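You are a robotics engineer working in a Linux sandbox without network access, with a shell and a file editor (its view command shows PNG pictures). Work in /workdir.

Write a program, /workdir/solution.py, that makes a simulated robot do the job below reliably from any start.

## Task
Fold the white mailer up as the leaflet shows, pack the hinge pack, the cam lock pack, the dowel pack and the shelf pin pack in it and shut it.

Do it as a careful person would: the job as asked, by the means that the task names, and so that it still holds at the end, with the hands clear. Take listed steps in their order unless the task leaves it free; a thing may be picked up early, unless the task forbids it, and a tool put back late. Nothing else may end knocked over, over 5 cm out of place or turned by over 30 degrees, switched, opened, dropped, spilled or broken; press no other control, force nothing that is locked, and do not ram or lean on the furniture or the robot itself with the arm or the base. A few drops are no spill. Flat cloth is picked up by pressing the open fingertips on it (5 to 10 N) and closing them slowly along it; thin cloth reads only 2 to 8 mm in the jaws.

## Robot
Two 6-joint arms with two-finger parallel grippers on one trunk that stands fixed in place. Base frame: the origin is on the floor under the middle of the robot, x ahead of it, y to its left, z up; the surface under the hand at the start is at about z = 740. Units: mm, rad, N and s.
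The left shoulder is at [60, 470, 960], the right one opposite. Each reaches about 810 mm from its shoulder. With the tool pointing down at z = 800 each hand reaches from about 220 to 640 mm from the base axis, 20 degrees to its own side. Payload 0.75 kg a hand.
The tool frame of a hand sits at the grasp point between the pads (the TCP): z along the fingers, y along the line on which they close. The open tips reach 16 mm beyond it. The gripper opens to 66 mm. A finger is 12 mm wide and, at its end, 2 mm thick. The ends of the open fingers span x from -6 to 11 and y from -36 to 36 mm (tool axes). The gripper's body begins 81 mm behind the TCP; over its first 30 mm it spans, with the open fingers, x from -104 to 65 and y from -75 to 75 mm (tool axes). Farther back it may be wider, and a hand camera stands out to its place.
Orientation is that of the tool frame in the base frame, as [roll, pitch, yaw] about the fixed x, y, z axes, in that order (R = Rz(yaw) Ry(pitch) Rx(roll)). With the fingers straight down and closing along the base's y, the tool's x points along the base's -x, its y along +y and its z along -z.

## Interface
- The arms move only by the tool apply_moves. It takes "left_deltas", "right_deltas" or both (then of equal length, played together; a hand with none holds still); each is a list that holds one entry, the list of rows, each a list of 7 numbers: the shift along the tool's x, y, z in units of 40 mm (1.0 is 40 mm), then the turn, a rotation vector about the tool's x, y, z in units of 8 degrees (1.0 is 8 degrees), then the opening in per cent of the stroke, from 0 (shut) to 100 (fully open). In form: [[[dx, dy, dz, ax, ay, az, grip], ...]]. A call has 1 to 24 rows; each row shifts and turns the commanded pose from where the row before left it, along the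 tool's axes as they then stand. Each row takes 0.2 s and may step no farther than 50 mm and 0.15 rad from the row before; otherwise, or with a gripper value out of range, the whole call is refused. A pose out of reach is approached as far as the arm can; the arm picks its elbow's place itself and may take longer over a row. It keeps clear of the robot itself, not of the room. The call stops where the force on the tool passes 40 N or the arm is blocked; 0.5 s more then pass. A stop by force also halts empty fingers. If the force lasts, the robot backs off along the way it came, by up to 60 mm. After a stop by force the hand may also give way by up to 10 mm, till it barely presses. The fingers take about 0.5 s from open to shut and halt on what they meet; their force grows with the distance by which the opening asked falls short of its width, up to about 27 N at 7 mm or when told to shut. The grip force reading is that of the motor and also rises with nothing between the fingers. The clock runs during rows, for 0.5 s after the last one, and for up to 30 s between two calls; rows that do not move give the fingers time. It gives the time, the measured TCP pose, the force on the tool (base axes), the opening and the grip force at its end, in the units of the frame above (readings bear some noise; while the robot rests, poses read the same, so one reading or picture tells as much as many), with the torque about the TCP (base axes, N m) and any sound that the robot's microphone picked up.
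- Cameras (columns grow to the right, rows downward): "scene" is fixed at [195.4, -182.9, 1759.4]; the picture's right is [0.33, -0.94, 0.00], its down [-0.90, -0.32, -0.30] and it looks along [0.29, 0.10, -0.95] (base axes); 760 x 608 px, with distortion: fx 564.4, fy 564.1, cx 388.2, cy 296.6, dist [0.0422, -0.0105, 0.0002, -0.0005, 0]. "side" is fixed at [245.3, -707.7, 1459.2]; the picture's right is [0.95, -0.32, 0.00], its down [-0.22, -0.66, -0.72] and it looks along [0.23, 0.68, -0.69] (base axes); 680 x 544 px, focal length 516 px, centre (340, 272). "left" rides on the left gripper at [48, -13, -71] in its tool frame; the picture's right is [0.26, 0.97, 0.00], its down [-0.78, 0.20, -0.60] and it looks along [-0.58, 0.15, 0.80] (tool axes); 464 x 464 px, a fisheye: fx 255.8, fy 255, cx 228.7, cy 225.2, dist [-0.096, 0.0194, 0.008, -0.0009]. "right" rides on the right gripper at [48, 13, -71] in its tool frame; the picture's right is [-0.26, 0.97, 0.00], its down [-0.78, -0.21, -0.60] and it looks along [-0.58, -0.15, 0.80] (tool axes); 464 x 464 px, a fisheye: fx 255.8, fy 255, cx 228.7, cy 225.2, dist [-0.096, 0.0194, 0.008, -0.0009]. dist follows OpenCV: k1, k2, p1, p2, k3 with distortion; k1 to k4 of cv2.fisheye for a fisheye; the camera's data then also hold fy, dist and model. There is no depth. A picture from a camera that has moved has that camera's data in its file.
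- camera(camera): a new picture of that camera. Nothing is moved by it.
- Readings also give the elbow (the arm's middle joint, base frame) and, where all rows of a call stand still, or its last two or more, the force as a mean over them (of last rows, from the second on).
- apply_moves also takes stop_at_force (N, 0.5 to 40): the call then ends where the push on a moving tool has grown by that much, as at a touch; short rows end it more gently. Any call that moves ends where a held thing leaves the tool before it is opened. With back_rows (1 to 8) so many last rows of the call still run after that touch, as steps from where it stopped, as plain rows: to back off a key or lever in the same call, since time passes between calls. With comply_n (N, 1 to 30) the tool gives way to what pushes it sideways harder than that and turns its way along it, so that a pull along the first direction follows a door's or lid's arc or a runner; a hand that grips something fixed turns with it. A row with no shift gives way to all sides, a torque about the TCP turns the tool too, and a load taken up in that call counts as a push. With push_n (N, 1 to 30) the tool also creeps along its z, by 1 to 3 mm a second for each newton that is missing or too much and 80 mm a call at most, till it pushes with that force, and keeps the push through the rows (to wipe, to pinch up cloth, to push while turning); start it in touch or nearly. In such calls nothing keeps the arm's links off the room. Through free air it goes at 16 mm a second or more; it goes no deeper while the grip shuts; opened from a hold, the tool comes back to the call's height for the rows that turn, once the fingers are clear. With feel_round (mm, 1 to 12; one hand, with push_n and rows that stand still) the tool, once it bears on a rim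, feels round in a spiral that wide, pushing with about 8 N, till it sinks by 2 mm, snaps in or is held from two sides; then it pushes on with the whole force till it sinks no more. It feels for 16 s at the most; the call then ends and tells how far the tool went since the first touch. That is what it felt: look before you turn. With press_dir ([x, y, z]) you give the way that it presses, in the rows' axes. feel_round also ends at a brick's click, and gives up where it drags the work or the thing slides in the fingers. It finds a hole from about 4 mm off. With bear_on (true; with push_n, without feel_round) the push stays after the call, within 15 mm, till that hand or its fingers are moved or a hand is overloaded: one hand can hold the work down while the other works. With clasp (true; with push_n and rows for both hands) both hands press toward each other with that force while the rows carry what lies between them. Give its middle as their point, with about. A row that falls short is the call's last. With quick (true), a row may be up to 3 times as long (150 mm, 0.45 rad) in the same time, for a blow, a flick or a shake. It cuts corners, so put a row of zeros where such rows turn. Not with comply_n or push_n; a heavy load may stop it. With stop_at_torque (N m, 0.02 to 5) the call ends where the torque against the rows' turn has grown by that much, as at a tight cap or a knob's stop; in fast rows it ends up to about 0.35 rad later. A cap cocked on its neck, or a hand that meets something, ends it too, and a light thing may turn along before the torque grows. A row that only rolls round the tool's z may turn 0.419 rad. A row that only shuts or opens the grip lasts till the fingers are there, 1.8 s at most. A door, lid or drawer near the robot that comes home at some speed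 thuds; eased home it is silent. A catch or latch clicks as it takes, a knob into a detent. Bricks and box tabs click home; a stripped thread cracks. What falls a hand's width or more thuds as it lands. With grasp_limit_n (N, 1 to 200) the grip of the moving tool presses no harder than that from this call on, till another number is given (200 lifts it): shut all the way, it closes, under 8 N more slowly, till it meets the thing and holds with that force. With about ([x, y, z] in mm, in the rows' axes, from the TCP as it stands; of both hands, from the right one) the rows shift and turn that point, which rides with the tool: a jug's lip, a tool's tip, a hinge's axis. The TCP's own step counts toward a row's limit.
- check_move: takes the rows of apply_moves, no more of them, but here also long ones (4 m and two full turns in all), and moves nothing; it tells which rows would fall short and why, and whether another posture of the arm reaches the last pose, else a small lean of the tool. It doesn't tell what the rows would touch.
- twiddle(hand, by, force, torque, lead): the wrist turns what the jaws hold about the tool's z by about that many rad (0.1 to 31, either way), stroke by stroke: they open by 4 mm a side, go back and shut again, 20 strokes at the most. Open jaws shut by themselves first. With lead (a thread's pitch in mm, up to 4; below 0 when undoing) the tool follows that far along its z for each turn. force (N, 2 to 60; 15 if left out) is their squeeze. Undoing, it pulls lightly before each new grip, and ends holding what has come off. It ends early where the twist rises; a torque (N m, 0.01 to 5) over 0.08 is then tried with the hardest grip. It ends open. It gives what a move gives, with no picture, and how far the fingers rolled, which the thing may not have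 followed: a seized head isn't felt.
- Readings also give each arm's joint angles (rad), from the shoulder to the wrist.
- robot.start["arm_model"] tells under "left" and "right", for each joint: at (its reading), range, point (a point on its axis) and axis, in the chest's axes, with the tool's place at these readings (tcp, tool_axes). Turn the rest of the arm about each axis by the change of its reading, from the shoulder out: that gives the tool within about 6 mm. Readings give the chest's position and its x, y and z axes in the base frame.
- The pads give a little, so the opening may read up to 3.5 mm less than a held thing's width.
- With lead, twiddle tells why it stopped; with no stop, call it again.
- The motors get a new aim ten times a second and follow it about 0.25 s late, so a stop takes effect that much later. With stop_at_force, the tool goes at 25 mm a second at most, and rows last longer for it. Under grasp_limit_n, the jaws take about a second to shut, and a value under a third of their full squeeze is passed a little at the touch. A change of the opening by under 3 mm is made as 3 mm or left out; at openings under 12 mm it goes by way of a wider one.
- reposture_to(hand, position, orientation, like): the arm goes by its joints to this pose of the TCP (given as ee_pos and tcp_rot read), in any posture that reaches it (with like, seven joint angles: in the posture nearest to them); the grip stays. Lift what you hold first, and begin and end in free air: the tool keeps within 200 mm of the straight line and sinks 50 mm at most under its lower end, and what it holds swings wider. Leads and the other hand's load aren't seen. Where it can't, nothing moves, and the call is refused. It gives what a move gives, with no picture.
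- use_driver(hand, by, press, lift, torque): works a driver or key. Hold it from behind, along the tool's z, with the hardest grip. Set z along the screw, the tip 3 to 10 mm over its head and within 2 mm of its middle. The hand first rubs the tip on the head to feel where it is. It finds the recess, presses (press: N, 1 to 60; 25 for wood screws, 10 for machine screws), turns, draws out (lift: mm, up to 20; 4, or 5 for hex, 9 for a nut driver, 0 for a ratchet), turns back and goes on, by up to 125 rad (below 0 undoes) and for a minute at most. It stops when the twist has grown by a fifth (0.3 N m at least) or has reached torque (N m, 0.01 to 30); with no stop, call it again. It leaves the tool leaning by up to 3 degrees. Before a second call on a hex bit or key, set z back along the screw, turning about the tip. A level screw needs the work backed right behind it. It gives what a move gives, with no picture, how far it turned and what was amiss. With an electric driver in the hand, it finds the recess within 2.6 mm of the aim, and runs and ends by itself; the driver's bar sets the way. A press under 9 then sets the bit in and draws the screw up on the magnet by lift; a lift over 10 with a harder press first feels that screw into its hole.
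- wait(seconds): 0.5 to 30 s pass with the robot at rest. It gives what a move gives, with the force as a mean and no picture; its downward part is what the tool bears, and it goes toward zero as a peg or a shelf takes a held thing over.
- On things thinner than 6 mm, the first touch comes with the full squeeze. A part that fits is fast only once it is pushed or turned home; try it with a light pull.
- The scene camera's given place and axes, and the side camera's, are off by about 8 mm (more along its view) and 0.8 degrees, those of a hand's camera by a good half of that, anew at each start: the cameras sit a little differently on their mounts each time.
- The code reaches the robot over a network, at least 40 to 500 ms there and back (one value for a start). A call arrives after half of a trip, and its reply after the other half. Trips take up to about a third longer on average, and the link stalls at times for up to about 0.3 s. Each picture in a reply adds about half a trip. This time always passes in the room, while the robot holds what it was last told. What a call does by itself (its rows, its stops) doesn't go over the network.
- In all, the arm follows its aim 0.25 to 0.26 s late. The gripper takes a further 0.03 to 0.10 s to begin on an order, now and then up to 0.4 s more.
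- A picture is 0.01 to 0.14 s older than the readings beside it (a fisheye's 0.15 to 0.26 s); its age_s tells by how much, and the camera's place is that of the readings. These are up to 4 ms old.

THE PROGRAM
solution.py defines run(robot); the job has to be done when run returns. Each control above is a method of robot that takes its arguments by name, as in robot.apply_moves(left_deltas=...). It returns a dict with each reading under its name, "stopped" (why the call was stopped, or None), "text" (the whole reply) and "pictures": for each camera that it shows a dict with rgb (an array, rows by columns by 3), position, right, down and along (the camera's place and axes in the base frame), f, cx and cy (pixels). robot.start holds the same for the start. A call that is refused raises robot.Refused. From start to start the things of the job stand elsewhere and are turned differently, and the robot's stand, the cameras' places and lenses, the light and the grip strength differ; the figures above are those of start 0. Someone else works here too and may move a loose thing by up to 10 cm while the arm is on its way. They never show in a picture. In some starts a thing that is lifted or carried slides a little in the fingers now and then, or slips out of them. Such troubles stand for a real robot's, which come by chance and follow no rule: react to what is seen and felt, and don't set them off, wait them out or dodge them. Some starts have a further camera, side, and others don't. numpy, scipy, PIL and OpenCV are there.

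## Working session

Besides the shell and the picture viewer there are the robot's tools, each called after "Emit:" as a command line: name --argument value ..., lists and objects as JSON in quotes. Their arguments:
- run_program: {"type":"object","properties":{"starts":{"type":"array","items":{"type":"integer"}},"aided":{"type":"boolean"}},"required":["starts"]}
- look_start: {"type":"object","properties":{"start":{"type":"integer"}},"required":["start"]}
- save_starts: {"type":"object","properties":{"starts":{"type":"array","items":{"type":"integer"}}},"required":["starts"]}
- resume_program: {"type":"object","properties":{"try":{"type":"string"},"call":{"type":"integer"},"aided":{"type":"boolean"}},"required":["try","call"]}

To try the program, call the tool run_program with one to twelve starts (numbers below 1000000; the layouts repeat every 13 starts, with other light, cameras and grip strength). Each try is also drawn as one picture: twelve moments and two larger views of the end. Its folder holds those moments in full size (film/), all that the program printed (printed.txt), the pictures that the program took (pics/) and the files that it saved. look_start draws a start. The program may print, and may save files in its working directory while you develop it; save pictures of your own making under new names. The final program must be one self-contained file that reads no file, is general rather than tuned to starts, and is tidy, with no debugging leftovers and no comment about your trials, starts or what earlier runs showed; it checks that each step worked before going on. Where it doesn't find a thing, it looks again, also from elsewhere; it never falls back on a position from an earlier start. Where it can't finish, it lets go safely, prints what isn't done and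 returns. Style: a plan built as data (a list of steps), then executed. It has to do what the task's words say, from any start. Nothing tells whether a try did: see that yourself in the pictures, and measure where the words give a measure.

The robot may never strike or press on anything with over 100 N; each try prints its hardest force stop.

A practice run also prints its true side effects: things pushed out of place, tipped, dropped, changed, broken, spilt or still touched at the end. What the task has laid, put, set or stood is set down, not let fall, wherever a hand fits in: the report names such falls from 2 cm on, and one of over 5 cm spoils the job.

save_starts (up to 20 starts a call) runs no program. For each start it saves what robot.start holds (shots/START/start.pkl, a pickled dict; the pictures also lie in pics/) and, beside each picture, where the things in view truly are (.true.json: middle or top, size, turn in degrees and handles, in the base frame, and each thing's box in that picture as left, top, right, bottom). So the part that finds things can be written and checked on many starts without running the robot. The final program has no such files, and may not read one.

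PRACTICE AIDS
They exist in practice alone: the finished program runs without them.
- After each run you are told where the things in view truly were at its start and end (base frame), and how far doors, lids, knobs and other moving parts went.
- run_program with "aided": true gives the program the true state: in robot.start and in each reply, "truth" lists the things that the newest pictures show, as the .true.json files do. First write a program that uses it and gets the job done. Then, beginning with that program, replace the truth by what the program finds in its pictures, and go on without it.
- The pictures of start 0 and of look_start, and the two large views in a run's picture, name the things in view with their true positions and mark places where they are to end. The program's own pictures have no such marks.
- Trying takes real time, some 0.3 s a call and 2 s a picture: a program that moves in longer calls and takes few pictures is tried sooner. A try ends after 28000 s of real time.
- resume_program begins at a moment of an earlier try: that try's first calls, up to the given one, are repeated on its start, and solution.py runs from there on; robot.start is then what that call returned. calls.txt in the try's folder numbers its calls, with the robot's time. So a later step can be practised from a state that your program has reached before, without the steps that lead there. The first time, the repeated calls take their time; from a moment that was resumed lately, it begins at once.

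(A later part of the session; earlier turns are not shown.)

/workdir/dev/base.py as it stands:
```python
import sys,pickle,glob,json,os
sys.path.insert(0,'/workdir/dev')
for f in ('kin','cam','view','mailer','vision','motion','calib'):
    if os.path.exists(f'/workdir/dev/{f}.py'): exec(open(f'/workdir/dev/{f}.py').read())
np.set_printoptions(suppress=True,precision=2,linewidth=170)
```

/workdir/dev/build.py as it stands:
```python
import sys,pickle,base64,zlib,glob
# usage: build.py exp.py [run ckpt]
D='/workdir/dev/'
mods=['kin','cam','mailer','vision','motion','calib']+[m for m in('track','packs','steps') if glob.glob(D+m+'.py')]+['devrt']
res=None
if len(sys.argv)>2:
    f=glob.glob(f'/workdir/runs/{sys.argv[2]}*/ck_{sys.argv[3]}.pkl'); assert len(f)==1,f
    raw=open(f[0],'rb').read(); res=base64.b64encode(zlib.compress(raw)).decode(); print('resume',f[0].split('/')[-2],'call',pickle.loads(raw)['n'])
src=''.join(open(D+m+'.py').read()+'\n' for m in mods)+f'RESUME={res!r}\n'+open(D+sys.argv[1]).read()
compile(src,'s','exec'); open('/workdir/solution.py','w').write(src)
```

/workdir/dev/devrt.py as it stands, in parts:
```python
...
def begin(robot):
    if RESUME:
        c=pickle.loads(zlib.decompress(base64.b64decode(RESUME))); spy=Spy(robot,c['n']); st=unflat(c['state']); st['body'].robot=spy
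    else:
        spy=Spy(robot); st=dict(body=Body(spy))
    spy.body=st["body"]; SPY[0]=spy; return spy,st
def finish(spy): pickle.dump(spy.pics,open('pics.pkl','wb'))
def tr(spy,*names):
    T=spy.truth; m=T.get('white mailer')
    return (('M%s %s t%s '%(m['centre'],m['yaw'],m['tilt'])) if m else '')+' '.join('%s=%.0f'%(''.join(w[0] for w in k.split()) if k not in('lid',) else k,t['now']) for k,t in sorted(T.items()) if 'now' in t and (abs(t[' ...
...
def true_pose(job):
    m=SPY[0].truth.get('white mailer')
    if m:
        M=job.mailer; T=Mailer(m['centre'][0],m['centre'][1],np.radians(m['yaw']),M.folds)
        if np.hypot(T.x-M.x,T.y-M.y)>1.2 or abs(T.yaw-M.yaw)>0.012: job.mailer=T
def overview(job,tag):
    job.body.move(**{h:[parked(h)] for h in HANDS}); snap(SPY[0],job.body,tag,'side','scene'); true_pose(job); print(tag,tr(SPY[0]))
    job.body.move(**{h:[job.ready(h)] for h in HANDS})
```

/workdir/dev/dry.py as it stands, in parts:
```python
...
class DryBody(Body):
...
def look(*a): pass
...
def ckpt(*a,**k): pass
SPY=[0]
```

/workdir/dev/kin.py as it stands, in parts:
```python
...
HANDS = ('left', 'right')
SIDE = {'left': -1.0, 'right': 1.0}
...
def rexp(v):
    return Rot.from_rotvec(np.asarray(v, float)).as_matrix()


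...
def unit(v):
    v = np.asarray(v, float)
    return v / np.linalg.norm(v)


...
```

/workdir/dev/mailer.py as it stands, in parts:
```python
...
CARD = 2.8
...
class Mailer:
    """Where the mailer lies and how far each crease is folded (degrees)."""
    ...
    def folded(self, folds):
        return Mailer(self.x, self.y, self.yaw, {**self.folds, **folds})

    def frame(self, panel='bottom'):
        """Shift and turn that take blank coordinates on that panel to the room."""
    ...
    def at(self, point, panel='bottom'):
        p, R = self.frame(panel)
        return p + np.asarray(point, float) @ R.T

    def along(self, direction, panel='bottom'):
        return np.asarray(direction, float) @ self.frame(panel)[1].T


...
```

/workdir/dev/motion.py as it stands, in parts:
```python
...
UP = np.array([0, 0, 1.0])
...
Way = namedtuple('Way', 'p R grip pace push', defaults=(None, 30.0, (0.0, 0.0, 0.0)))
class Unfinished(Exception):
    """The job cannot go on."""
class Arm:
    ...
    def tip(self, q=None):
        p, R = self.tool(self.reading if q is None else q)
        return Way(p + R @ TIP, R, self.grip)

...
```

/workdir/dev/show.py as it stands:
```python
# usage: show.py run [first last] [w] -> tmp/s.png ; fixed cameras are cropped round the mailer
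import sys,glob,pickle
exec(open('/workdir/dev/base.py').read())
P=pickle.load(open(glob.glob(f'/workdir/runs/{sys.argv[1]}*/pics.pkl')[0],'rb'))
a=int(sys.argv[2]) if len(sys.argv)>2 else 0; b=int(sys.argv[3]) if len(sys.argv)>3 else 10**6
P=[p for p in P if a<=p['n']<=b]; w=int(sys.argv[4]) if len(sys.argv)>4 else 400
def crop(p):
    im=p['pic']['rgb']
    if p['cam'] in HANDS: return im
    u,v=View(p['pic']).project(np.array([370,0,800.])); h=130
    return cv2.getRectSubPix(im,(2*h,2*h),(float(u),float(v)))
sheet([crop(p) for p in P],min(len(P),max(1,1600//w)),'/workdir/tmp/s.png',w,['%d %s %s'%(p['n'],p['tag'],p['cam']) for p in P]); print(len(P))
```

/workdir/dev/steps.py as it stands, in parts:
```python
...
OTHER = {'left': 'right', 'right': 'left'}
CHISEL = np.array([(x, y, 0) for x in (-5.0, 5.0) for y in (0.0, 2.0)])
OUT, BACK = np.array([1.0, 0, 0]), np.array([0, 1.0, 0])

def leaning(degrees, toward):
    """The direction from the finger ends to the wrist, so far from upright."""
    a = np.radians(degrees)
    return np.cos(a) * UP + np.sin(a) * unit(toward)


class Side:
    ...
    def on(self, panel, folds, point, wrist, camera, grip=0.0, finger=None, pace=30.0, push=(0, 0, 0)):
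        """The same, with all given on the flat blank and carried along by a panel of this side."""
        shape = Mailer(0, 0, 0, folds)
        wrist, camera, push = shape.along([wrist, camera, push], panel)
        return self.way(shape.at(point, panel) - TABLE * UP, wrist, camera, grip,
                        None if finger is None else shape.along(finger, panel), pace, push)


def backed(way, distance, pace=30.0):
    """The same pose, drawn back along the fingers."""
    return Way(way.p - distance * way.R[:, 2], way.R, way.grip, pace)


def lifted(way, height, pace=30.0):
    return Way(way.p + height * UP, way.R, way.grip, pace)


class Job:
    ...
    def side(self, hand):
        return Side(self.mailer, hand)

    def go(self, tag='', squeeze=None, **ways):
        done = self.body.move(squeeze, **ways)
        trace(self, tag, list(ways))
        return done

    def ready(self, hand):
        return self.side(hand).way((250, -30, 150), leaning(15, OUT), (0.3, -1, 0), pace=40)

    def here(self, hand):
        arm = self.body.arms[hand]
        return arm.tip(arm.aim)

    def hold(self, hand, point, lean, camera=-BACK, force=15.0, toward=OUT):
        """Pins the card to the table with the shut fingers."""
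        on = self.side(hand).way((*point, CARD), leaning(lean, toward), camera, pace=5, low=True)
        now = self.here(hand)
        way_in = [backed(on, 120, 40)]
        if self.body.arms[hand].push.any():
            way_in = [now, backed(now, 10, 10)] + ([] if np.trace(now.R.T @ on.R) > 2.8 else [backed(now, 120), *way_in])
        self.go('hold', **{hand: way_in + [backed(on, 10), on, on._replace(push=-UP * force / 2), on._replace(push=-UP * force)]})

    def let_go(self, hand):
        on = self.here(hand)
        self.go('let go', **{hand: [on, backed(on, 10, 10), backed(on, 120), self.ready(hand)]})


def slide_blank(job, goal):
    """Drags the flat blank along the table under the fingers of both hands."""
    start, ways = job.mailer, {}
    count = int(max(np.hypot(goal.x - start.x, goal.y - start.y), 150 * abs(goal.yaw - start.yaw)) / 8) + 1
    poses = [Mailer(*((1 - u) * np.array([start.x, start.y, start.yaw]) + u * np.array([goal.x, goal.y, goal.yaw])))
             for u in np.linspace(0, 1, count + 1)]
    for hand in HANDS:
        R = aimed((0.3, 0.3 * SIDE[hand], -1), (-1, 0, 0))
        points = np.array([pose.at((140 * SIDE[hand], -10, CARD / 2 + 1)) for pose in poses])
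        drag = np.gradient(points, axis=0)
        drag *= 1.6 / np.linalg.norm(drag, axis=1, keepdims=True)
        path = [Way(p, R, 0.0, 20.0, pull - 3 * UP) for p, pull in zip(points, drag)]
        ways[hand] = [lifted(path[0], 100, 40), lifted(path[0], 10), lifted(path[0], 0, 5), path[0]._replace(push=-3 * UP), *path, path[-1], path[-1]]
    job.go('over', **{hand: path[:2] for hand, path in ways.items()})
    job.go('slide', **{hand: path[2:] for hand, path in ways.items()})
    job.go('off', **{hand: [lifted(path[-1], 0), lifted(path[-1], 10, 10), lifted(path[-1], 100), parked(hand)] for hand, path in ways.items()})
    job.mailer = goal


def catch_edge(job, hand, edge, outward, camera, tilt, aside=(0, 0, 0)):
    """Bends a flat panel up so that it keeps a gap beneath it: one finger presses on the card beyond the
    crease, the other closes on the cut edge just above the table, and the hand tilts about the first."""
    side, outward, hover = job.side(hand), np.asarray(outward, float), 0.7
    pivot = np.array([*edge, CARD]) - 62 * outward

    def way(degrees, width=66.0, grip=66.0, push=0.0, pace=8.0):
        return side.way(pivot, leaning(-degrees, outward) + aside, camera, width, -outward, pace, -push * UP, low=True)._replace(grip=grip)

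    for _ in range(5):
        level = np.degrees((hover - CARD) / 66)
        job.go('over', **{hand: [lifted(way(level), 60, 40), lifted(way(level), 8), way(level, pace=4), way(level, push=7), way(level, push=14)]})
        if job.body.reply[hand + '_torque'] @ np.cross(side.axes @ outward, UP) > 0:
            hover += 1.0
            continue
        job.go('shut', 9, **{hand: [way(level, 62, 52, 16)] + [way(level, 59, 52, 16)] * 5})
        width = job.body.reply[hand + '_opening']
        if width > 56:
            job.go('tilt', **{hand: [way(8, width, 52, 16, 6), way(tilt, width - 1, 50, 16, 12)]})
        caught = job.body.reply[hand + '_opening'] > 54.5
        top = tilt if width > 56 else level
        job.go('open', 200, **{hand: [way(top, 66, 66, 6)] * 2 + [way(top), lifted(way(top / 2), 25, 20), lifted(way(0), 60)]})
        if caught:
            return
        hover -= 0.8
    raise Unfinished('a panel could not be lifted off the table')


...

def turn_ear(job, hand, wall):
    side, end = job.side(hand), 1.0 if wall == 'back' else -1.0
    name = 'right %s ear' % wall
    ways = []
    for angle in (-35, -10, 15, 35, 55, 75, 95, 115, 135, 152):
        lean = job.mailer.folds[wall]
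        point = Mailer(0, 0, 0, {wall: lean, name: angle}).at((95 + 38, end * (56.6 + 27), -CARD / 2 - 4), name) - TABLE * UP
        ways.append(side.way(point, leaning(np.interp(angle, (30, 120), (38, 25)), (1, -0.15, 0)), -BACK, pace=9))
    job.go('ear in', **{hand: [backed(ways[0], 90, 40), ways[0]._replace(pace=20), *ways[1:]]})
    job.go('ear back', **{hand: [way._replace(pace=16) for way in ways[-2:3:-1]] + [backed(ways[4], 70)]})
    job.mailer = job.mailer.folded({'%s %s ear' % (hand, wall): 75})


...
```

Emit:
resume_program --try "014_start0" --call 41 --aided true

```text
start 0: the program ran to its end; ended at 203 s after 53 calls; force stops 0; side effects: none; picture: runs/025_start0/film.png
truly, at the start (base frame, mm): white mailer middle [339.0, -84.0, 741.0], turned -121.0 degrees; hinge pack middle [683.0, 164.0, 751.0], turned 13.0 degrees; white mailer inside top [342.0, -86.0, 743.0], turned -121.0 degrees; cam lock pack middle [479.0, 331.0, 749.0], turned 121.0 degrees; dowel pack middle [385.0, -405.0, 749.0], turned -13.0 degrees; shelf pin pack middle [567.0, -364.0, 748.0], turned 8.0 degrees; white mailer left front ear middle [329.0, 62.0, 741.0], turned to -0.0 degrees (shut 90.0, open 0.0); white mailer left outer wall middle [406.0, 25.0, 741.0], turned to -0.0 degrees (shut 90.0, open 0.0); white mailer left wall top middle [423.0, 53.0, 741.0], turned to 0.0 degrees (shut 90.0, open 0.0); white mailer left inner wall middle [440.0, 81.0, 741.0], turned to 0.0 degrees (shut 90.0, open 0.0); white mailer front wall middle [266.0, -39.0, 741.0], turned to 0.0 degrees (shut 90.0, open 0.0); white mailer right back ear middle [348.0, -231.0, 741.0], turned to 0.0 degrees (shut 90.0, open 0.0); white mailer left back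 ear middle [474.0, -26.0, 741.0], turned to 0.0 degrees (shut 90.0, open 0.0); white mailer right outer wall middle [272.0, -193.0, 741.0], turned to -0.0 degrees (shut 90.0, open 0.0); white mailer right lid wing middle [428.0, -266.0, 741.0], turned to 0.0 degrees (shut 90.0, open 0.0); white mailer back wall middle [412.0, -129.0, 741.0], turned to -0.0 degrees (shut 90.0, open 0.0)
truly, at the end (base frame, mm): white mailer middle [341.0, 1.0, 742.0], turned -94.0 degrees; hinge pack middle [683.0, 164.0, 751.0], turned 13.0 degrees; white mailer inside top [345.0, 1.0, 743.0], turned -94.0 degrees; cam lock pack middle [479.0, 331.0, 749.0], turned 121.0 degrees; dowel pack middle [385.0, -405.0, 749.0], turned -13.0 degrees; shelf pin pack middle [567.0, -364.0, 748.0], turned 8.0 degrees; white mailer right inner wall middle [327.0, -191.0, 742.0], turned to -0.0 degrees (shut 90.0, open 0.0); white mailer left inner wall middle [355.0, 194.0, 742.0], turned to 0.0 degrees (shut 90.0, open 0.0); white mailer right wall top middle [330.0, -159.0, 742.0], turned to 0.3 degrees (shut 90.0, open 0.0); white mailer left wall top middle [353.0, 162.0, 742.0], turned to 1.3 degrees (shut 90.0, open 0.0); white mailer right outer wall middle [332.0, -126.0, 742.0], turned to 0.1 degrees (shut 90.0, open 0.0); white mailer left outer wall middle [350.0, 129.0, 742.0], turned to -0.0 degrees (shut 90.0, open 0.0); white mailer right front ear middle [248.0, -112.0, 742.0], turned to 0.1 degrees (shut 90.0, open 0.0); white mailer left front ear middle [265.0, 127.0, 742.0], turned to 0.1 degrees (shut 90.0, open 0.0); white mailer right back ear middle [417.0, -118.0, 758.0], turned to 41.3 degrees (shut 90.0, open 0.0); white mailer left back ear middle [434.0, 115.0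, 742.0], turned to 0.2 degrees (shut 90.0, open 0.0)
truly, parts that move: white mailer left front ear turns from 90 (shut) to 0 (open) degrees: -0 at the start, -0 to 0.1 on the way, 0.1 at the end; white mailer left outer wall turns from 90 (shut) to 0 (open) degrees: -0 at the start, -0.2 to 0.1 on the way, -0 at the end; white mailer left wall top turns from 90 (shut) to 0 (open) degrees: 0 at the start, 0 to 1.6 on the way, 1.3 at the end; white mailer left inner wall turns from 90 (shut) to 0 (open) degrees: 0 at the start, 0 to 0.1 on the way, 0 at the end; white mailer front wall turns from 90 (shut) to 0 (open) degrees: 0 at the start, 0 to 0.2 on the way, 0.2 at the end; white mailer right back ear turns from 90 (shut) to 0 (open) degrees: 0 at the start, 0 to 102.5 on the way, 41.3 at the end; white mailer left back ear turns from 90 (shut) to 0 (open) degrees: 0 at the start, 0 to 0.2 on the way, 0.2 at the end; white mailer right outer wall turns from 90 (shut) to 0 (open) degrees: -0 at the start, -0 to 0.1 on the way, 0.1 at the end
 1.0, 742.0] -94.0 t0 rbe=23
57 aside | r [249.4 -29.5 149. ] e[-0.6  0.5 -1. ] F[-3.2  1.8  0.2] o56  M[341.0, 1.0, 742.0] -94.0 t0 rbe=23
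58 hold | l [ 30.3 -16.8   3.4] e[ 0.3 -1.8 -1.7] F[ 3.9  0.9 31.3] o0  M[341.0, 1.0, 741.0] -94.0 t0 rbe=23
60 under | r [ 86.6 105.7  25.3] e[ 0.8  0.8 -0.7] F[ 2.1 -2.8  1.8] o56  M[341.0, 1.0, 741.0] -94.0 t0 rbe=30
62 lift | r [91.5 79.2 53.7] e[ 2.1  0.8 -1.8] F[-1.4  0.5  1.4] o56  M[341.0, 1.0, 741.0] -94.0 t0 bw=2 rbe=68
65 dip | r [ 76.9 110.2  22.6] e[ 9.1  5.3 -4.5] F[ 7.2 -4.   2.1] o56  M[341.0, 1.0, 741.0] -94.0 t0 bw=2 rbe=38
67 fork up | r [78.6 96.3 34.3] e[  9.3   6.2 -11.6] F[-1.   6.1 -9.2] o57  M[341.0, 1.0, 741.0] -94.0 t0 bw=11 rbe=42
68 fork up | r [75.5 82.4 53.5] e[ 3.5  4.6 -1.3] F[0.1 0.6 2.3] o56  M[341.0, 1.0, 741.0] -94.0 t0 lid=-1 rbe=102
69 fork up | r [77.3 66.  60.4] e[ 1.2  2.6 -1. ] F[ 3.1 -2.9  3.2] o56  M[341.0, 1.0, 741.0] -94.0 t0 lid=-1 rbe=102
70 fork up | r [81.2 50.3 62.9] e[ 0.8  2.2 -1.5] F[ 2.3 -2.1  2.5] o56  M[341.0, 2.0, 741.0] -94.0 t0 rbe=101
71 fork up | r [86.4 33.  57.8] e[ 0.3  1.7 -2.4] F[ 0.7 -0.2 -2.7] o56  M[341.0, 2.0, 741.0] -94.0 t0 rbe=102
72 fork up | r [89.3 17.3 47.8] e[ 0.7  0.  -2.4] F[-1.3  3.5 -3.1] o56  M[341.0, 2.0, 741.0] -94.0 t0 rbe=75
75 fork ease | r [156.1  54.6  82. ] e[-0.4  0.7 -0.4] F[-1.9  1.8 -4.6] o56  M[341.0, 2.0, 741.0] -94.0 t0 rbe=41
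CKPT half 76
78 hold | l [-152.3  -19.5    1.9] e[-2.3  0.5 -1.7] F[-0.1 -0.3 28.7] o0  M[341.0, 2.0, 742.0] -94.0 t0 lwt=1 rbe=41
79 behind | r [ 85.8 102.7  40.9] e[-0.2  0.7  0. ] F[ 2.1 -3.3  2. ] o0  M[341.0, 2.0, 742.0] -94.0 t0 lwt=2 rbe=41
80 back over | r [81.9 60.1 60.6] e[-0.1  2.1 -0.2] F[ 2.7 -4.1  2.7] o0  M[341.0, 2.0, 742.0] -94.0 t0 lwt=2 rbe=41
82 back over | r [80.7 28.7 50.3] e[ 0.7  0.5 -3.2] F[-2.7  3.7 -3.5] o0  M[341.0, 2.0, 742.0] -94.0 t0 lwt=2 rbe=41
84 back over | r [80.1 18.  43.2] e[ 0.1  0.8 -2.6] F[-2.2  4.2 -3.5] o0  M[341.0, 2.0, 742.0] -94.0 t0 lwt=2 rbe=41
86 back over | r [80.2  9.7 33.6] e[ 0.2  1.  -3. ] F[-3.9  3.4 -3.4] o0  M[341.0, 2.0, 742.0] -94.0 t0 lwt=2 rbe=41
88 back ease | r [163.8 112.9  85.7] e[-0.1  1.7 -2.3] F[-3.2  4.5 -4.2] o0  M[341.0, 2.0, 742.0] -94.0 t0 lwt=2 rbe=41
89 away | r [247.6 -27.3 149.9] e[-2.4  2.7 -0.1] F[-3.2  3.3 -0.3] o0  M[341.0, 2.0, 742.0] -94.0 t0 lwt=2
90 let go | l [-249.   -29.4  151.7] e[1.  0.6 1.7] F[-0.3 -0.5 -2.9] o0  M[341.0, 1.0, 742.0] -94.0 t0 lwt=1 rbe=41
back M[341.0, 1.0, 742.0] -94.0 t0 lwt=1
CKPT back 94
```

```bash
cd /workdir; head -16 runs/025_start0/printed.txt | cut -c1-130; python3 dev/show.py 025 60 75 400
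```

```text
42 over | r [121.1  77.3   1.4] e[ 3.2 -0.7 -1.3] F[ 4.6 -1.9 18. ] o66  M[343.0, -1.0, 742.0] -95.0 t0 
43 shut | r [117.9  77.1   1.3] e[ 3.4 -0.9 -1.5] F[ 5.9 -3.2 21. ] o60  M[343.0, -1.0, 742.0] -95.0 t0 rbe=1
45 tilt | r [114.2  77.4  18. ] e[ 4.4 -0.6 -2.2] F[ 8.1 -2.5 21.4] o52  M[342.0, -2.0, 742.0] -94.0 t0 rbe=36
46 open | r [118.4  78.   60.8] e[ 0.4 -0.  -3. ] F[-5.5  3.8 -2.2] o66  M[344.0, 2.0, 741.0] -94.0 t0 rbe=14
47 over | r [119.5  78.1   1.4] e[ 1.5  0.1 -0.9] F[-0.9  0.7 18.2] o66  M[344.0, 2.0, 741.0] -94.0 t0 rbe=14
48 over | r [118.1  77.9   1.4] e[ 0.1 -0.1 -1.4] F[-0.3  0.9 16.3] o66  M[342.0, 0.0, 742.0] -94.0 t0 rbe=14
49 shut | r [114.9  77.5   1.7] e[ 0.4 -0.5 -1.3] F[ 3.  -1.5 17.3] o58  M[342.0, 0.0, 742.0] -94.0 t0 rbe=14
51 tilt | r [110.8  77.1  16.3] e[ 1.8 -0.9 -3.4] F[ 4.8 -1.  19.5] o52  M[341.0, -1.0, 742.0] -94.0 t0 rbe=51
52 open | r [118.7  79.1  61.3] e[ 0.7  1.1 -2.5] F[-5.9  4.  -3.3] o66  M[342.0, 1.0, 742.0] -94.0 t0 rbe=22
53 over | r [118.9  77.4   1.1] e[ 1.  -0.6 -1.3] F[-2.3  1.4 18. ] o65  M[342.0, 1.0, 742.0] -94.0 t0 rbe=22
54 over | r [118.5  77.    1.4] e[ 0.5 -1.  -1.5] F[ 2.   1.5 17.3] o65  M[341.0, -1.0, 742.0] -94.0 t0 rbe=22
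55 shut | r [113.9  77.    1.8] e[-0.6 -1.  -1.2] F[ 4.1 -1.7 17.4] o55  M[340.0, -1.0, 742.0] -94.0 t0 rbe=23
56 open | r [119.4  78.6  60.2] e[ 1.4  0.6 -3.6] F[-0.6  0.6 -3. ] o66  M[341.0, 1.0, 742.0] -94.0 t0 rbe=23
57 aside | r [249.4 -29.5 149. ] e[-0.6  0.5 -1. ] F[-3.2  1.8  0.2] o56  M[341.0, 1.0, 742.0] -94.0 t0 rbe=23
58 hold | l [ 30.3 -16.8   3.4] e[ 0.3 -1.8 -1.7] F[ 3.9  0.9 31.3] o0  M[341.0, 1.0, 741.0] -94.0 t0 rbe=23
60 under | r [ 86.6 105.7  25.3] e[ 0.8  0.8 -0.7] F[ 2.1 -2.8  1.8] o56  M[341.0, 1.0, 741.0] -94.0 t0 rbe=30
3
```

View /workdir/tmp/s.png

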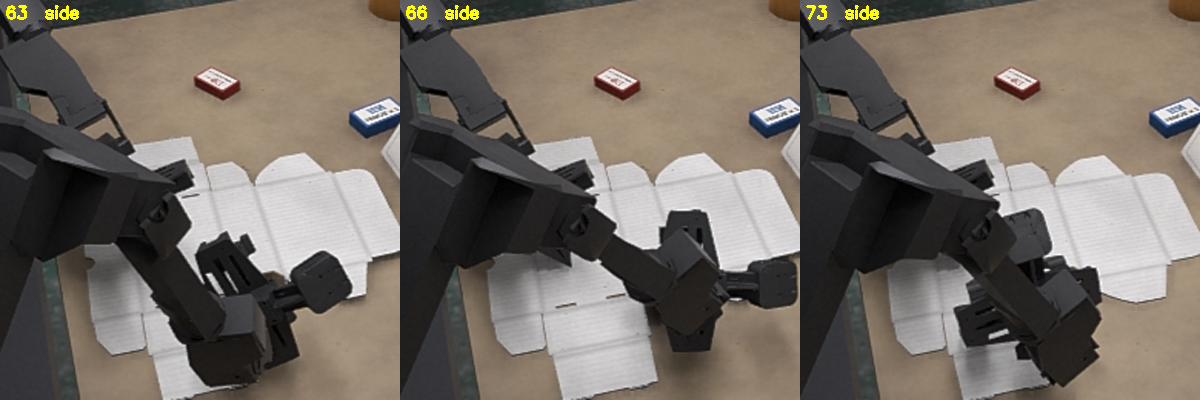

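```bash
cd /workdir/dev; sed -i 's/R = aimed((0.3, 0.3 \* SIDE\[hand\], -1), (-1, 0, 0))/R = aimed((0.18, 0.2 * SIDE[hand], -1), (-1, 0, 0))/' steps.py; cat > exp13.py <<'E'
def run(robot):
    spy,st=begin(robot); b=st['body']; job=Job(b,st['M']); hand='left'
    global trace
    def ang(n): return spy.truth.get(n,{}).get('now',np.nan)
    try:
        slide_blank(job,Mailer(350,0,np.radians(-108))); overview(job,'slid'); ckpt(spy,'slid',body=b,M=job.mailer)
        trace=lambda *a:None
        for edge,outward,camera,shut,force,H,hover in (((72,-115),-BACK,OUT,57,28,4,0.7),):
            true_pose(job); side=job.side(hand); pivot=np.array([*edge,CARD])-63*outward
            def way(degrees,width=66.0,grip=66.0,push=0.0,pace=8.0,H=0):
                return side.way(pivot,leaning(-degrees,outward),camera,width,-outward,pace,-push*UP-H*outward,low=True)._replace(grip=grip)
            level=np.degrees((hover-CARD)/66)
            job.go('over',200,**{hand:[lifted(way(level),60,40),lifted(way(level),8),way(level,pace=4),way(level,push=10),way(level,push=20),way(level,push=force)]})
            print('torque',job.body.reply[hand + '_torque'] @ np.cross(side.axes @ outward, UP))
            job.go('shut',18,**{hand:[way(level,62,shut,force)]*5})
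            w=b.reply[hand+'_opening']; print('w',w)
            for d in (2,5,8,11,14,18,22,26,30,35,40,46):
                job.go('',**{hand:[way(d,w,shut-d/20,force,4,H)]}); a=b.arms[hand]; t=a.tip(); o=b.reply[hand+'_opening']; P,R=job.mailer.frame()
                s=-np.sign(t.R[:,1]@R[:,1]); out=R.T@(t.p+s*t.R[:,1]*o/2-P)+[0,0,1.4]; inn=R.T@(t.p-s*t.R[:,1]*o/2-P)+[0,0,1.4]
                print(' ',d,'o%.1f g%.1f'%(o,b.reply[hand+'_grip_force']),'tips',out[1:],inn[1:],'F',R.T@b.reply[hand+'_ft_force'],'T%.2f'%(R[:,0]@b.reply[hand+'_torque']),tr(spy))
            job.go('open',200,**{hand:[way(d,66,66,6)]*2+[way(d),lifted(way(d/2),25,20),lifted(way(0),60)]}); print(tr(spy))
    finally: finish(spy)
E
python3 build.py exp13.py 014 slid
```

```text
resume 014_start0 call 41
```

Emit:
resume_program --try "014_start0" --call 41 --aided true

```text
start 0: the program ran to its end; ended at 118 s after 22 calls; force stops 1, the hardest at 42 N; side effects: sp mailer is still touched; picture: runs/026_start0/film.png
truly, at the start (base frame, mm): white mailer middle [339.0, -84.0, 741.0], turned -121.0 degrees; hinge pack middle [683.0, 164.0, 751.0], turned 13.0 degrees; white mailer inside top [342.0, -86.0, 743.0], turned -121.0 degrees; cam lock pack middle [479.0, 331.0, 749.0], turned 121.0 degrees; dowel pack middle [385.0, -405.0, 749.0], turned -13.0 degrees; shelf pin pack middle [567.0, -364.0, 748.0], turned 8.0 degrees; white mailer left front ear middle [329.0, 62.0, 741.0], turned to -0.0 degrees (shut 90.0, open 0.0); white mailer left outer wall middle [406.0, 25.0, 741.0], turned to -0.0 degrees (shut 90.0, open 0.0); white mailer left wall top middle [423.0, 53.0, 741.0], turned to 0.0 degrees (shut 90.0, open 0.0); white mailer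 left inner wall middle [440.0, 81.0, 741.0], turned to 0.0 degrees (shut 90.0, open 0.0); white mailer front wall middle [266.0, -39.0, 741.0], turned to 0.0 degrees (shut 90.0, open 0.0); white mailer right back ear middle [348.0, -231.0, 741.0], turned to 0.0 degrees (shut 90.0, open 0.0); white mailer left back ear middle [474.0, -26.0, 741.0], turned to 0.0 degrees (shut 90.0, open 0.0); white mailer right outer wall middle [272.0, -193.0, 741.0], turned to -0.0 degrees (shut 90.0, open 0.0); white mailer right lid wing middle [428.0, -266.0, 741.0], turned to 0.0 degrees (shut 90.0, open 0.0); white mailer back wall middle [412.0, -129.0, 741.0], turned to -0.0 degrees (shut 90.0, open 0.0)
truly, at the end (base frame, mm): white mailer middle [349.0, -1.0, 743.0], turned -105.0 degrees; hinge pack middle [683.0, 164.0, 751.0], turned 13.0 degrees; white mailer inside top [353.0, -2.0, 745.0], turned -105.0 degrees; cam lock pack middle [479.0, 331.0, 749.0], turned 121.0 degrees; dowel pack middle [385.0, -405.0, 749.0], turned -13.0 degrees; shelf pin pack middle [567.0, -364.0, 748.0], turned 8.0 degrees; white mailer left front ear middle [299.0, 137.0, 744.0], turned to 0.1 degrees (shut 90.0, open 0.0); white mailer front wall middle [266.0, 22.0, 743.0], turned to 0.2 degrees (shut 90.0, open 0.0); white mailer left outer wall middle [383.0, 123.0, 744.0], turned to 0.3 degrees (shut 90.0, open 0.0); white mailer left wall top middle [392.0, 154.0, 745.0], turned to 0.3 degrees (shut 90.0, open 0.0); white mailer left inner wall middle [400.0, 185.0, 746.0], turned to 0.0 degrees (shut 90.0, open 0.0); white mailer left back ear middle [462.0, 92.0, 745.0], turned to 0.1 degrees (shut 90.0, open 0.0); white mailer back wall middle [432.0, -24.0, 744.0], turned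 to -0.1 degrees (shut 90.0, open 0.0); white mailer right inner wall middle [298.0, -187.0, 742.0], turned to -0.0 degrees (shut 90.0, open 0.0); white mailer right wall top middle [307.0, -156.0, 742.0], turned to 0.3 degrees (shut 90.0, open 0.0); white mailer right front ear middle [236.0, -94.0, 742.0], turned to 0.5 degrees (shut 90.0, open 0.0)
truly, parts that move: white mailer left front ear turns from 90 (shut) to 0 (open) degrees: -0 at the start, -0 to 0.1 on the way, 0.1 at the end; white mailer left outer wall turns from 90 (shut) to 0 (open) degrees: -0 at the start, -0 to 0.5 on the way, 0.3 at the end; white mailer left wall top turns from 90 (shut) to 0 (open) degrees: 0 at the start, 0 to 0.3 on the way, 0.3 at the end; white mailer left inner wall turns from 90 (shut) to 0 (open) degrees: 0 at the start, 0 to 0.1 on the way, 0 at the end; white mailer front wall turns from 90 (shut) to 0 (open) degrees: 0 at the start, 0 to 13 on the way, 0.2 at the end; white mailer right back ear turns from 90 (shut) to 0 (open) degrees: 0 at the start, 0 to 0.2 on the way, 0.2 at the end; white mailer left back ear turns from 90 (shut) to 0 (open) degrees: 0 at the start, 0 to 0.1 on the way, 0.1 at the end; white mailer right outer wall turns from 90 (shut) to 0 (open) degrees: -0 at the start, -0 to -0 on the way, 0 at the end
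42 over | l [-141.2   -9.2   12.3] e[-1.2  0.8 -1.5] F[1.4 1.8 1.8] o0 | r [140.2  -9.5  12.6] e[ 0.2  0.5 -1.2] F[-0.6 -0.3  2.3] o0  M[343.0, -1.0, 742.0] -95.0 t0 
43 slide | l [-139.5   28.5    2.8] e[ 0.7 -0.1 -1. ] F[-3.  -5.6  5.8] o0 | r [133.4 -31.8   3.2] e[ 0.8  2.6 -0.6] F[-1.1  4.7  3.6] o0  M[349.0, -1.0, 741.0] -104.0 t0 
44 off | l [-474.4  -93.3  246.3] e[0.1 1.4 1.3] F[ 0.6  0.3 -3. ] o66 | r [482.  -10.1 245.6] e[0.3 0.9 0.6] F[ 0.3 -1.7 -1.8] o66  M[349.0, -1.0, 742.0] -105.0 t0 
slid M[349.0, -1.0, 742.0] -105.0 t0 
CKPT slid 48
torque -1.1013412656833534
w 63.4
  2 o63.4 g15.8 tips [-115.5    3.3] [-52.1   1.8] F [-0.8 -6.7 26.3] T0.92 M[349.0, -1.0, 742.0] -105.0 t0 fw=4
  5 o63.4 g15.4 tips [-115.1    6. ] [-51.9   1.6] F [-2.1 -8.3 28.2] T0.94 M[349.0, -1.0, 741.0] -105.0 t0 fw=7
  8 o63.0 g16.4 tips [-114.3    9.5] [-51.8   1.8] F [-3.6 -9.1 29. ] T0.98 M[349.0, -1.0, 741.0] -105.0 t0 fw=10
  11 o62.7 g15.8 tips [-113.2   12.8] [-51.4   2.2] F [ -1.4 -10.   30.5] T0.99 M[349.0, -1.0, 741.0] -105.0 t0 fw=13
  14 o56.3 g0.1 tips [-110.    14.2] [-55.1   1.8] F [ 0.5 -5.  26.8] T0.54 M[350.0, -1.0, 742.0] -105.0 t0 fw=2
  18 o54.4 g0.1 tips [-106.8   17.7] [-54.6   2.5] F [-1.2 -7.6 27.4] T0.63 M[350.0, -1.0, 742.0] -105.0 t0 
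  22 o54.1 g0.2 tips [-105.    20.9] [-54.2   2.2] F [-0.  -8.  28.7] T0.52 M[350.0, -1.0, 742.0] -105.0 t0 
  26 o53.8 g0.1 tips [-103.3   24.4] [-54.2   2.5] F [-0.7 -7.8 27.9] T0.53 M[350.0, -1.0, 742.0] -105.0 t0 
  30 o53.8 g0.1 tips [-101.7   27.8] [-54.2   2.6] F [-1.3 -8.2 27.9] T0.51 M[350.0, -1.0, 742.0] -105.0 t0 
  35 o53.1 g0.2 tips [-99.3  30.7] [-54.7   2. ] F [ 0.1 -8.9 29.1] T0.44 M[350.0, -1.0, 742.0] -105.0 t0 
  40 o51.8 g0.1 tips [-95.5  34.3] [-54.4   2.7] F [ 0.5 -8.6 28.9] T0.41 M[350.0, -1.0, 742.0] -105.0 t0 
  46 o51.8 g0.0 tips [-91.3  38.5] [-53.5   3. ] F [-0.3 -9.3 29.8] T0.35 M[350.0, -1.0, 742.0] -105.0 t0 
   [63] ['stopped in row 2 (left hand): the force on the tool passed its limit at 42 N (the readings are from after the stop); the commanded pose is now the measured one']
M[349.0, -1.0, 743.0] -105.0 t1
```

```bash
cd /workdir/dev; python3 - <<'E'
s=open('steps.py').read()
i=s.index("def catch_edge("); j=s.index("def turn_ear(")
s=s[:i]+'''def catch_ear(job, hand, wall):
    """Bends a flat ear up so that it keeps a gap beneath it: one finger presses on the wall beside it, the
    other closes on its cut edge just above the table, and the hand tilts about the first."""
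    hover, end = 0.6, END[wall]

    def way(degrees, width=66.0, grip=66.0, push=0.0, pace=8.0):
        return side.way((85, 79 * end, CARD), leaning(-degrees, OUT) - 0.1 * (1 + end) * BACK, -BACK, width, -OUT, pace, -push * UP, low=True)._replace(grip=grip)

    for _ in range(5):
        side, level = job.side(hand), np.degrees((hover - CARD) / 66)
        job.go('over', **{hand: [lifted(way(level), 60, 40), lifted(way(level), 8), way(level, pace=4), way(level, push=7), way(level, push=14)]})
        if job.body.reply[hand + '_torque'] @ np.cross(side.axes @ OUT, UP) > 0:
            hover += 0.8
            job.go('off', **{hand: [way(level), lifted(way(level), 8)]})
            continue
        job.go('shut', 6, **{hand: [way(level, 62, 52, 14), *[way(level, 59, 52, 14)] * 4]})
        width = job.body.reply[hand + '_opening']
        job.go('tilt', **{hand: [way(8, width, 52, 14, 6), way(32, width - 1, 50, 14, 12)]})
        job.go('open', 200, **{hand: [way(32, width, 58, 4), way(32, 66, 66)] + [way(32), lifted(way(16), 25, 20), lifted(way(0), 60)]})
        if fold_of(job, '%s %s ear' % (hand, wall)) > 8:
            return
        hover -= 0.6
    raise Unfinished('an ear could not be lifted off the table')


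def behind_wall(side, wall, angle, heading, slant, lag, x, radius, grip, gap=0.0, pace=10.0):
    """A finger end behind a wall's top corner; the wrist's heading, slant and roll are told in the wall's axes."""
    heading, slant = np.radians([heading, slant])
    wrist = np.array([np.cos(slant) * np.cos(heading), np.cos(slant) * np.sin(heading), np.sin(slant)])
    across = rexp(-np.radians(lag) * wrist) @ unit(UP - wrist * wrist[2])
    return side.on(wall, {wall: angle}, (x, END[wall] * (56.6 + radius), -CARD / 2 - gap), wrist, np.cross(wrist, across), grip, -across, pace)


def slip_under(job, hand, wall, heading, pin):
    """Slides a finger under an ear and on under its wall, while the other hand lets that side of the blank rise."""
    catch_ear(job, hand, wall)
    side = job.side(hand)
    job.go('aside', **{hand: [job.ready(hand)._replace(grip=56.0)]})
    job.hold(OTHER[hand], (104, 20 * END[wall]), 25, force=15)
    ways = [behind_wall(side, wall, 0, heading, 35, 0, x, 45, 56.0, -z, pace) for x, z, pace in ((175, 50, 35), (158, 9, 15), (150, 5, 6), (130, 4, 6), (82, 4, 7))]
    job.go('under', **{hand: ways})
    look(job, 'side')
    job.hold(OTHER[hand], *pin, above=25)


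def raise_front(job, hand='left'):
    side = job.side(hand)
    slip_under(job, hand, 'front', 12, ((-35, 12), 25, -BACK, 26))
    R = job.here(hand).R
    across = R[:, 1] * np.sign(R[2, 1])

    def push(angle, pace=8.0, gap=0.0):
        shape = job.mailer.folded({'front': angle})
        normal = shape.along(UP, 'front')
        corner = max(CHISEL * [1, -np.sign(R[2, 1]), 1] @ R.T, key=lambda c: c @ normal)
        return Way(shape.at((82 * SIDE[hand], -56.6 - 47, -CARD / 2 - gap), 'front') - corner + 28 * across, R, 56.0, pace)

    for part in ((15, 30, 45), (60, 75, 90), (105, 120), (133, 145)):
        job.go('front up', **{hand: [push(a) for a in part]})
    look(job, 'side')
    job.go('front ease', **{hand: [push(a, 14) for a in (125, 105, 85, 68)] + [backed(push(68), 90, 20)]})
    job.go('away', **{hand: [job.ready(hand)]})
    job.let_go(OTHER[hand])
    job.mailer = job.mailer.folded({'front': 75})


def raise_back(job, hand='right'):
    side = job.side(hand)
    slip_under(job, hand, 'back', -10, ((-40, -12), 25, OUT, 26, (1, -0.4, 0)))

    def fork(angle, gap=0.0, pace=10.0):
        shape = (np.interp(angle, (8, 32, 45, 60, 75, 90, 105), row) for row in (
            (-10, -5, 2, 10, 15, 19, 20), (35, 33, 26, 14, 2, -10, -14), (0, 10, 16, 20, 22, 15, 10)))
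        return behind_wall(side, 'back', angle, *shape, 82, np.interp(angle, (45, 90), (45, 51)), 56.0, gap, pace)

    for part in ((12, 30), (45, 60), (75, 90), (105,), (115,)):
        job.go('back up', **{hand: [fork(a) for a in part]})
    look(job, 'side')
    job.go('back ease', **{hand: [fork(a, pace=16) for a in (95, 75, 60)] + [fork(52, 3), backed(fork(52, 3), 90, 20)]})
    job.go('away', **{hand: [job.ready(hand)]})
    job.let_go(OTHER[hand])
    job.mailer = job.mailer.folded({'back': 60})


'''+s[j:]
s=s.replace("OUT, BACK = np.array","END = {'front': -1.0, 'back': 1.0}\nOUT, BACK = np.array")
s=s.replace("def hold(self, hand, point, lean, camera=-BACK, force=15.0, toward=OUT):","def hold(self, hand, point, lean, camera=-BACK, force=15.0, toward=OUT, above=10.0):")
s=s.replace("way_in = [now, backed(now, 10, 10)] + ([] if np.trace(now.R.T @ on.R) > 2.8 else [backed(now, 120), *way_in])","way_in = [now, backed(now, 10, 10), lifted(backed(now, 10), 50), lifted(on, 60)]")
s=s.replace("way_in + [backed(on, 10), on,","way_in + [lifted(on, above), on,")
open('steps.py','w').write(s)
E
cat >> devrt.py <<'E'
def fold_of(job,name):
    if name not in SPY[0].truth: look(job,name.split()[0])
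    return SPY[0].truth[name]['now']
E
echo "def fold_of(*a): return 14" >> dry.py
cat > ../tmp/d1.py <<'E'
exec(open('/workdir/dev/dry.py').read())
job=Job(DryBody(),Mailer(349,0,np.radians(-105)))
job.body.reply=dict(left_torque=np.zeros(3),right_torque=np.zeros(3),left_opening=60,right_opening=60)
job.go('rdy',**{h:[job.ready(h)] for h in HANDS})
raise_front(job)
raise_back(job)
E
python3 ../tmp/d1.py
```

```text
rdy          l+r rows   7 room 0.75(j2) step 0.13 table 212 plat  66 hands 390 body - fingers -
over         l rows  12 room 0.65(j1) step 0.15 table  77 plat  57 hands 254 body - fingers -
shut         l rows   5 room 0.65(j1) step 0.01 table  77 plat  56 hands 276 body - fingers -
tilt         l rows  21 room 0.40(j1) step 0.04 table  61 plat  39 hands 185 body - fingers -
open         l rows  11 room 0.40(j1) step 0.08 table  61 plat  39 hands 185 body - fingers -
aside        l rows   7 room 0.82(j1) step 0.13 table 151 plat  69 hands 267 body - fingers -
hold         r rows  14 room 0.23(j4) step 0.10 table  59 plat  40 hands 295 body - fingers -
under        l rows  23 room 0.56(j1) step 0.15 table  19 plat  50 hands 152 body - fingers -
hold         r rows  20 room 0.23(j4) step 0.16 table  59 plat  42 hands  51 body - fingers -
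front up     l rows   6 room 0.58(j1) step 0.02 table  24 plat  45 hands  47 body - fingers -
front up     l rows   6 room 0.63(j1) step 0.02 table  53 plat  61 hands  28 body - fingers -
front up     l rows   4 room 0.57(j1) step 0.03 table  60 plat  93 hands  10 body - fingers -
front up     l rows   4 room 0.50(j1) step 0.02 table  47 plat 115 hands   5 body - fingers -
front ease   l rows  13 room 0.53(j1) step 0.04 table  52 plat  71 hands   6 body - fingers -
away         l rows   6 room 0.82(j1) step 0.15 table 130 plat 115 hands 101 body - fingers -
let go       r rows  14 room 0.39(j1) step 0.13 table  59 plat  66 hands 179 body - fingers -
over         r rows  11 room 0.56(j1) step 0.16 table  64 plat  78 hands 259 body - fingers -
shut         r rows   5 room 0.55(j1) step 0.01 table  64 plat 110 hands 282 body - fingers -
tilt         r rows  27 room 0.17(j1) step 0.05 table  56 plat 105 hands 193 body - fingers -
open         r rows  13 room 0.17(j1) step 0.08 table  56 plat 106 hands 193 body - fingers -
aside        r rows   5 room 0.75(j4) step 0.17 table 146 plat  65 hands 279 body - fingers -
hold         l rows  11 room 0.50(j1) step 0.09 table  59 plat 142 hands 295 body - fingers -
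under        r rows  31 room 0.55(j1) step 0.18 table  19 plat  73 hands 151 body - fingers -
hold         l rows  31 room 0.43(j1) step 0.07 table  45 plat  58 hands  58 body 17 front fingers -
back up      r rows  21 room 0.13(j3) step 0.04 table  14 plat  67 hands  26 body - fingers -
back up      r rows  16 room 0.14(j3) step 0.03 table  12 plat  62 hands  19 body - fingers -
back up      r rows  21 room 0.52(j1) step 0.03 table  16 plat  72 hands  36 body - fingers -
back up      r rows  10 room 0.18(j5) step 0.04 table  21 plat  74 hands  40 body - fingers -
   UNREACHABLE right [335. -86. 783.] [ 0.67  0.65  2.23  2.31  0.97 -3.13]
back up      r rows   7 room -0.08(j5) step 0.04 table  13 plat  57 hands  47 body - fingers -
back ease    r rows  35 room -0.02(j5) step 0.07 table  10 plat  41 hands  35 body - fingers -
away         r rows  19 room 0.65(j2) step 0.23 table  36 plat  53 hands  97 body - fingers -
let go       l rows  18 room 0.43(j1) step 0.09 table  45 plat  56 hands 138 body 17 front fingers -
```

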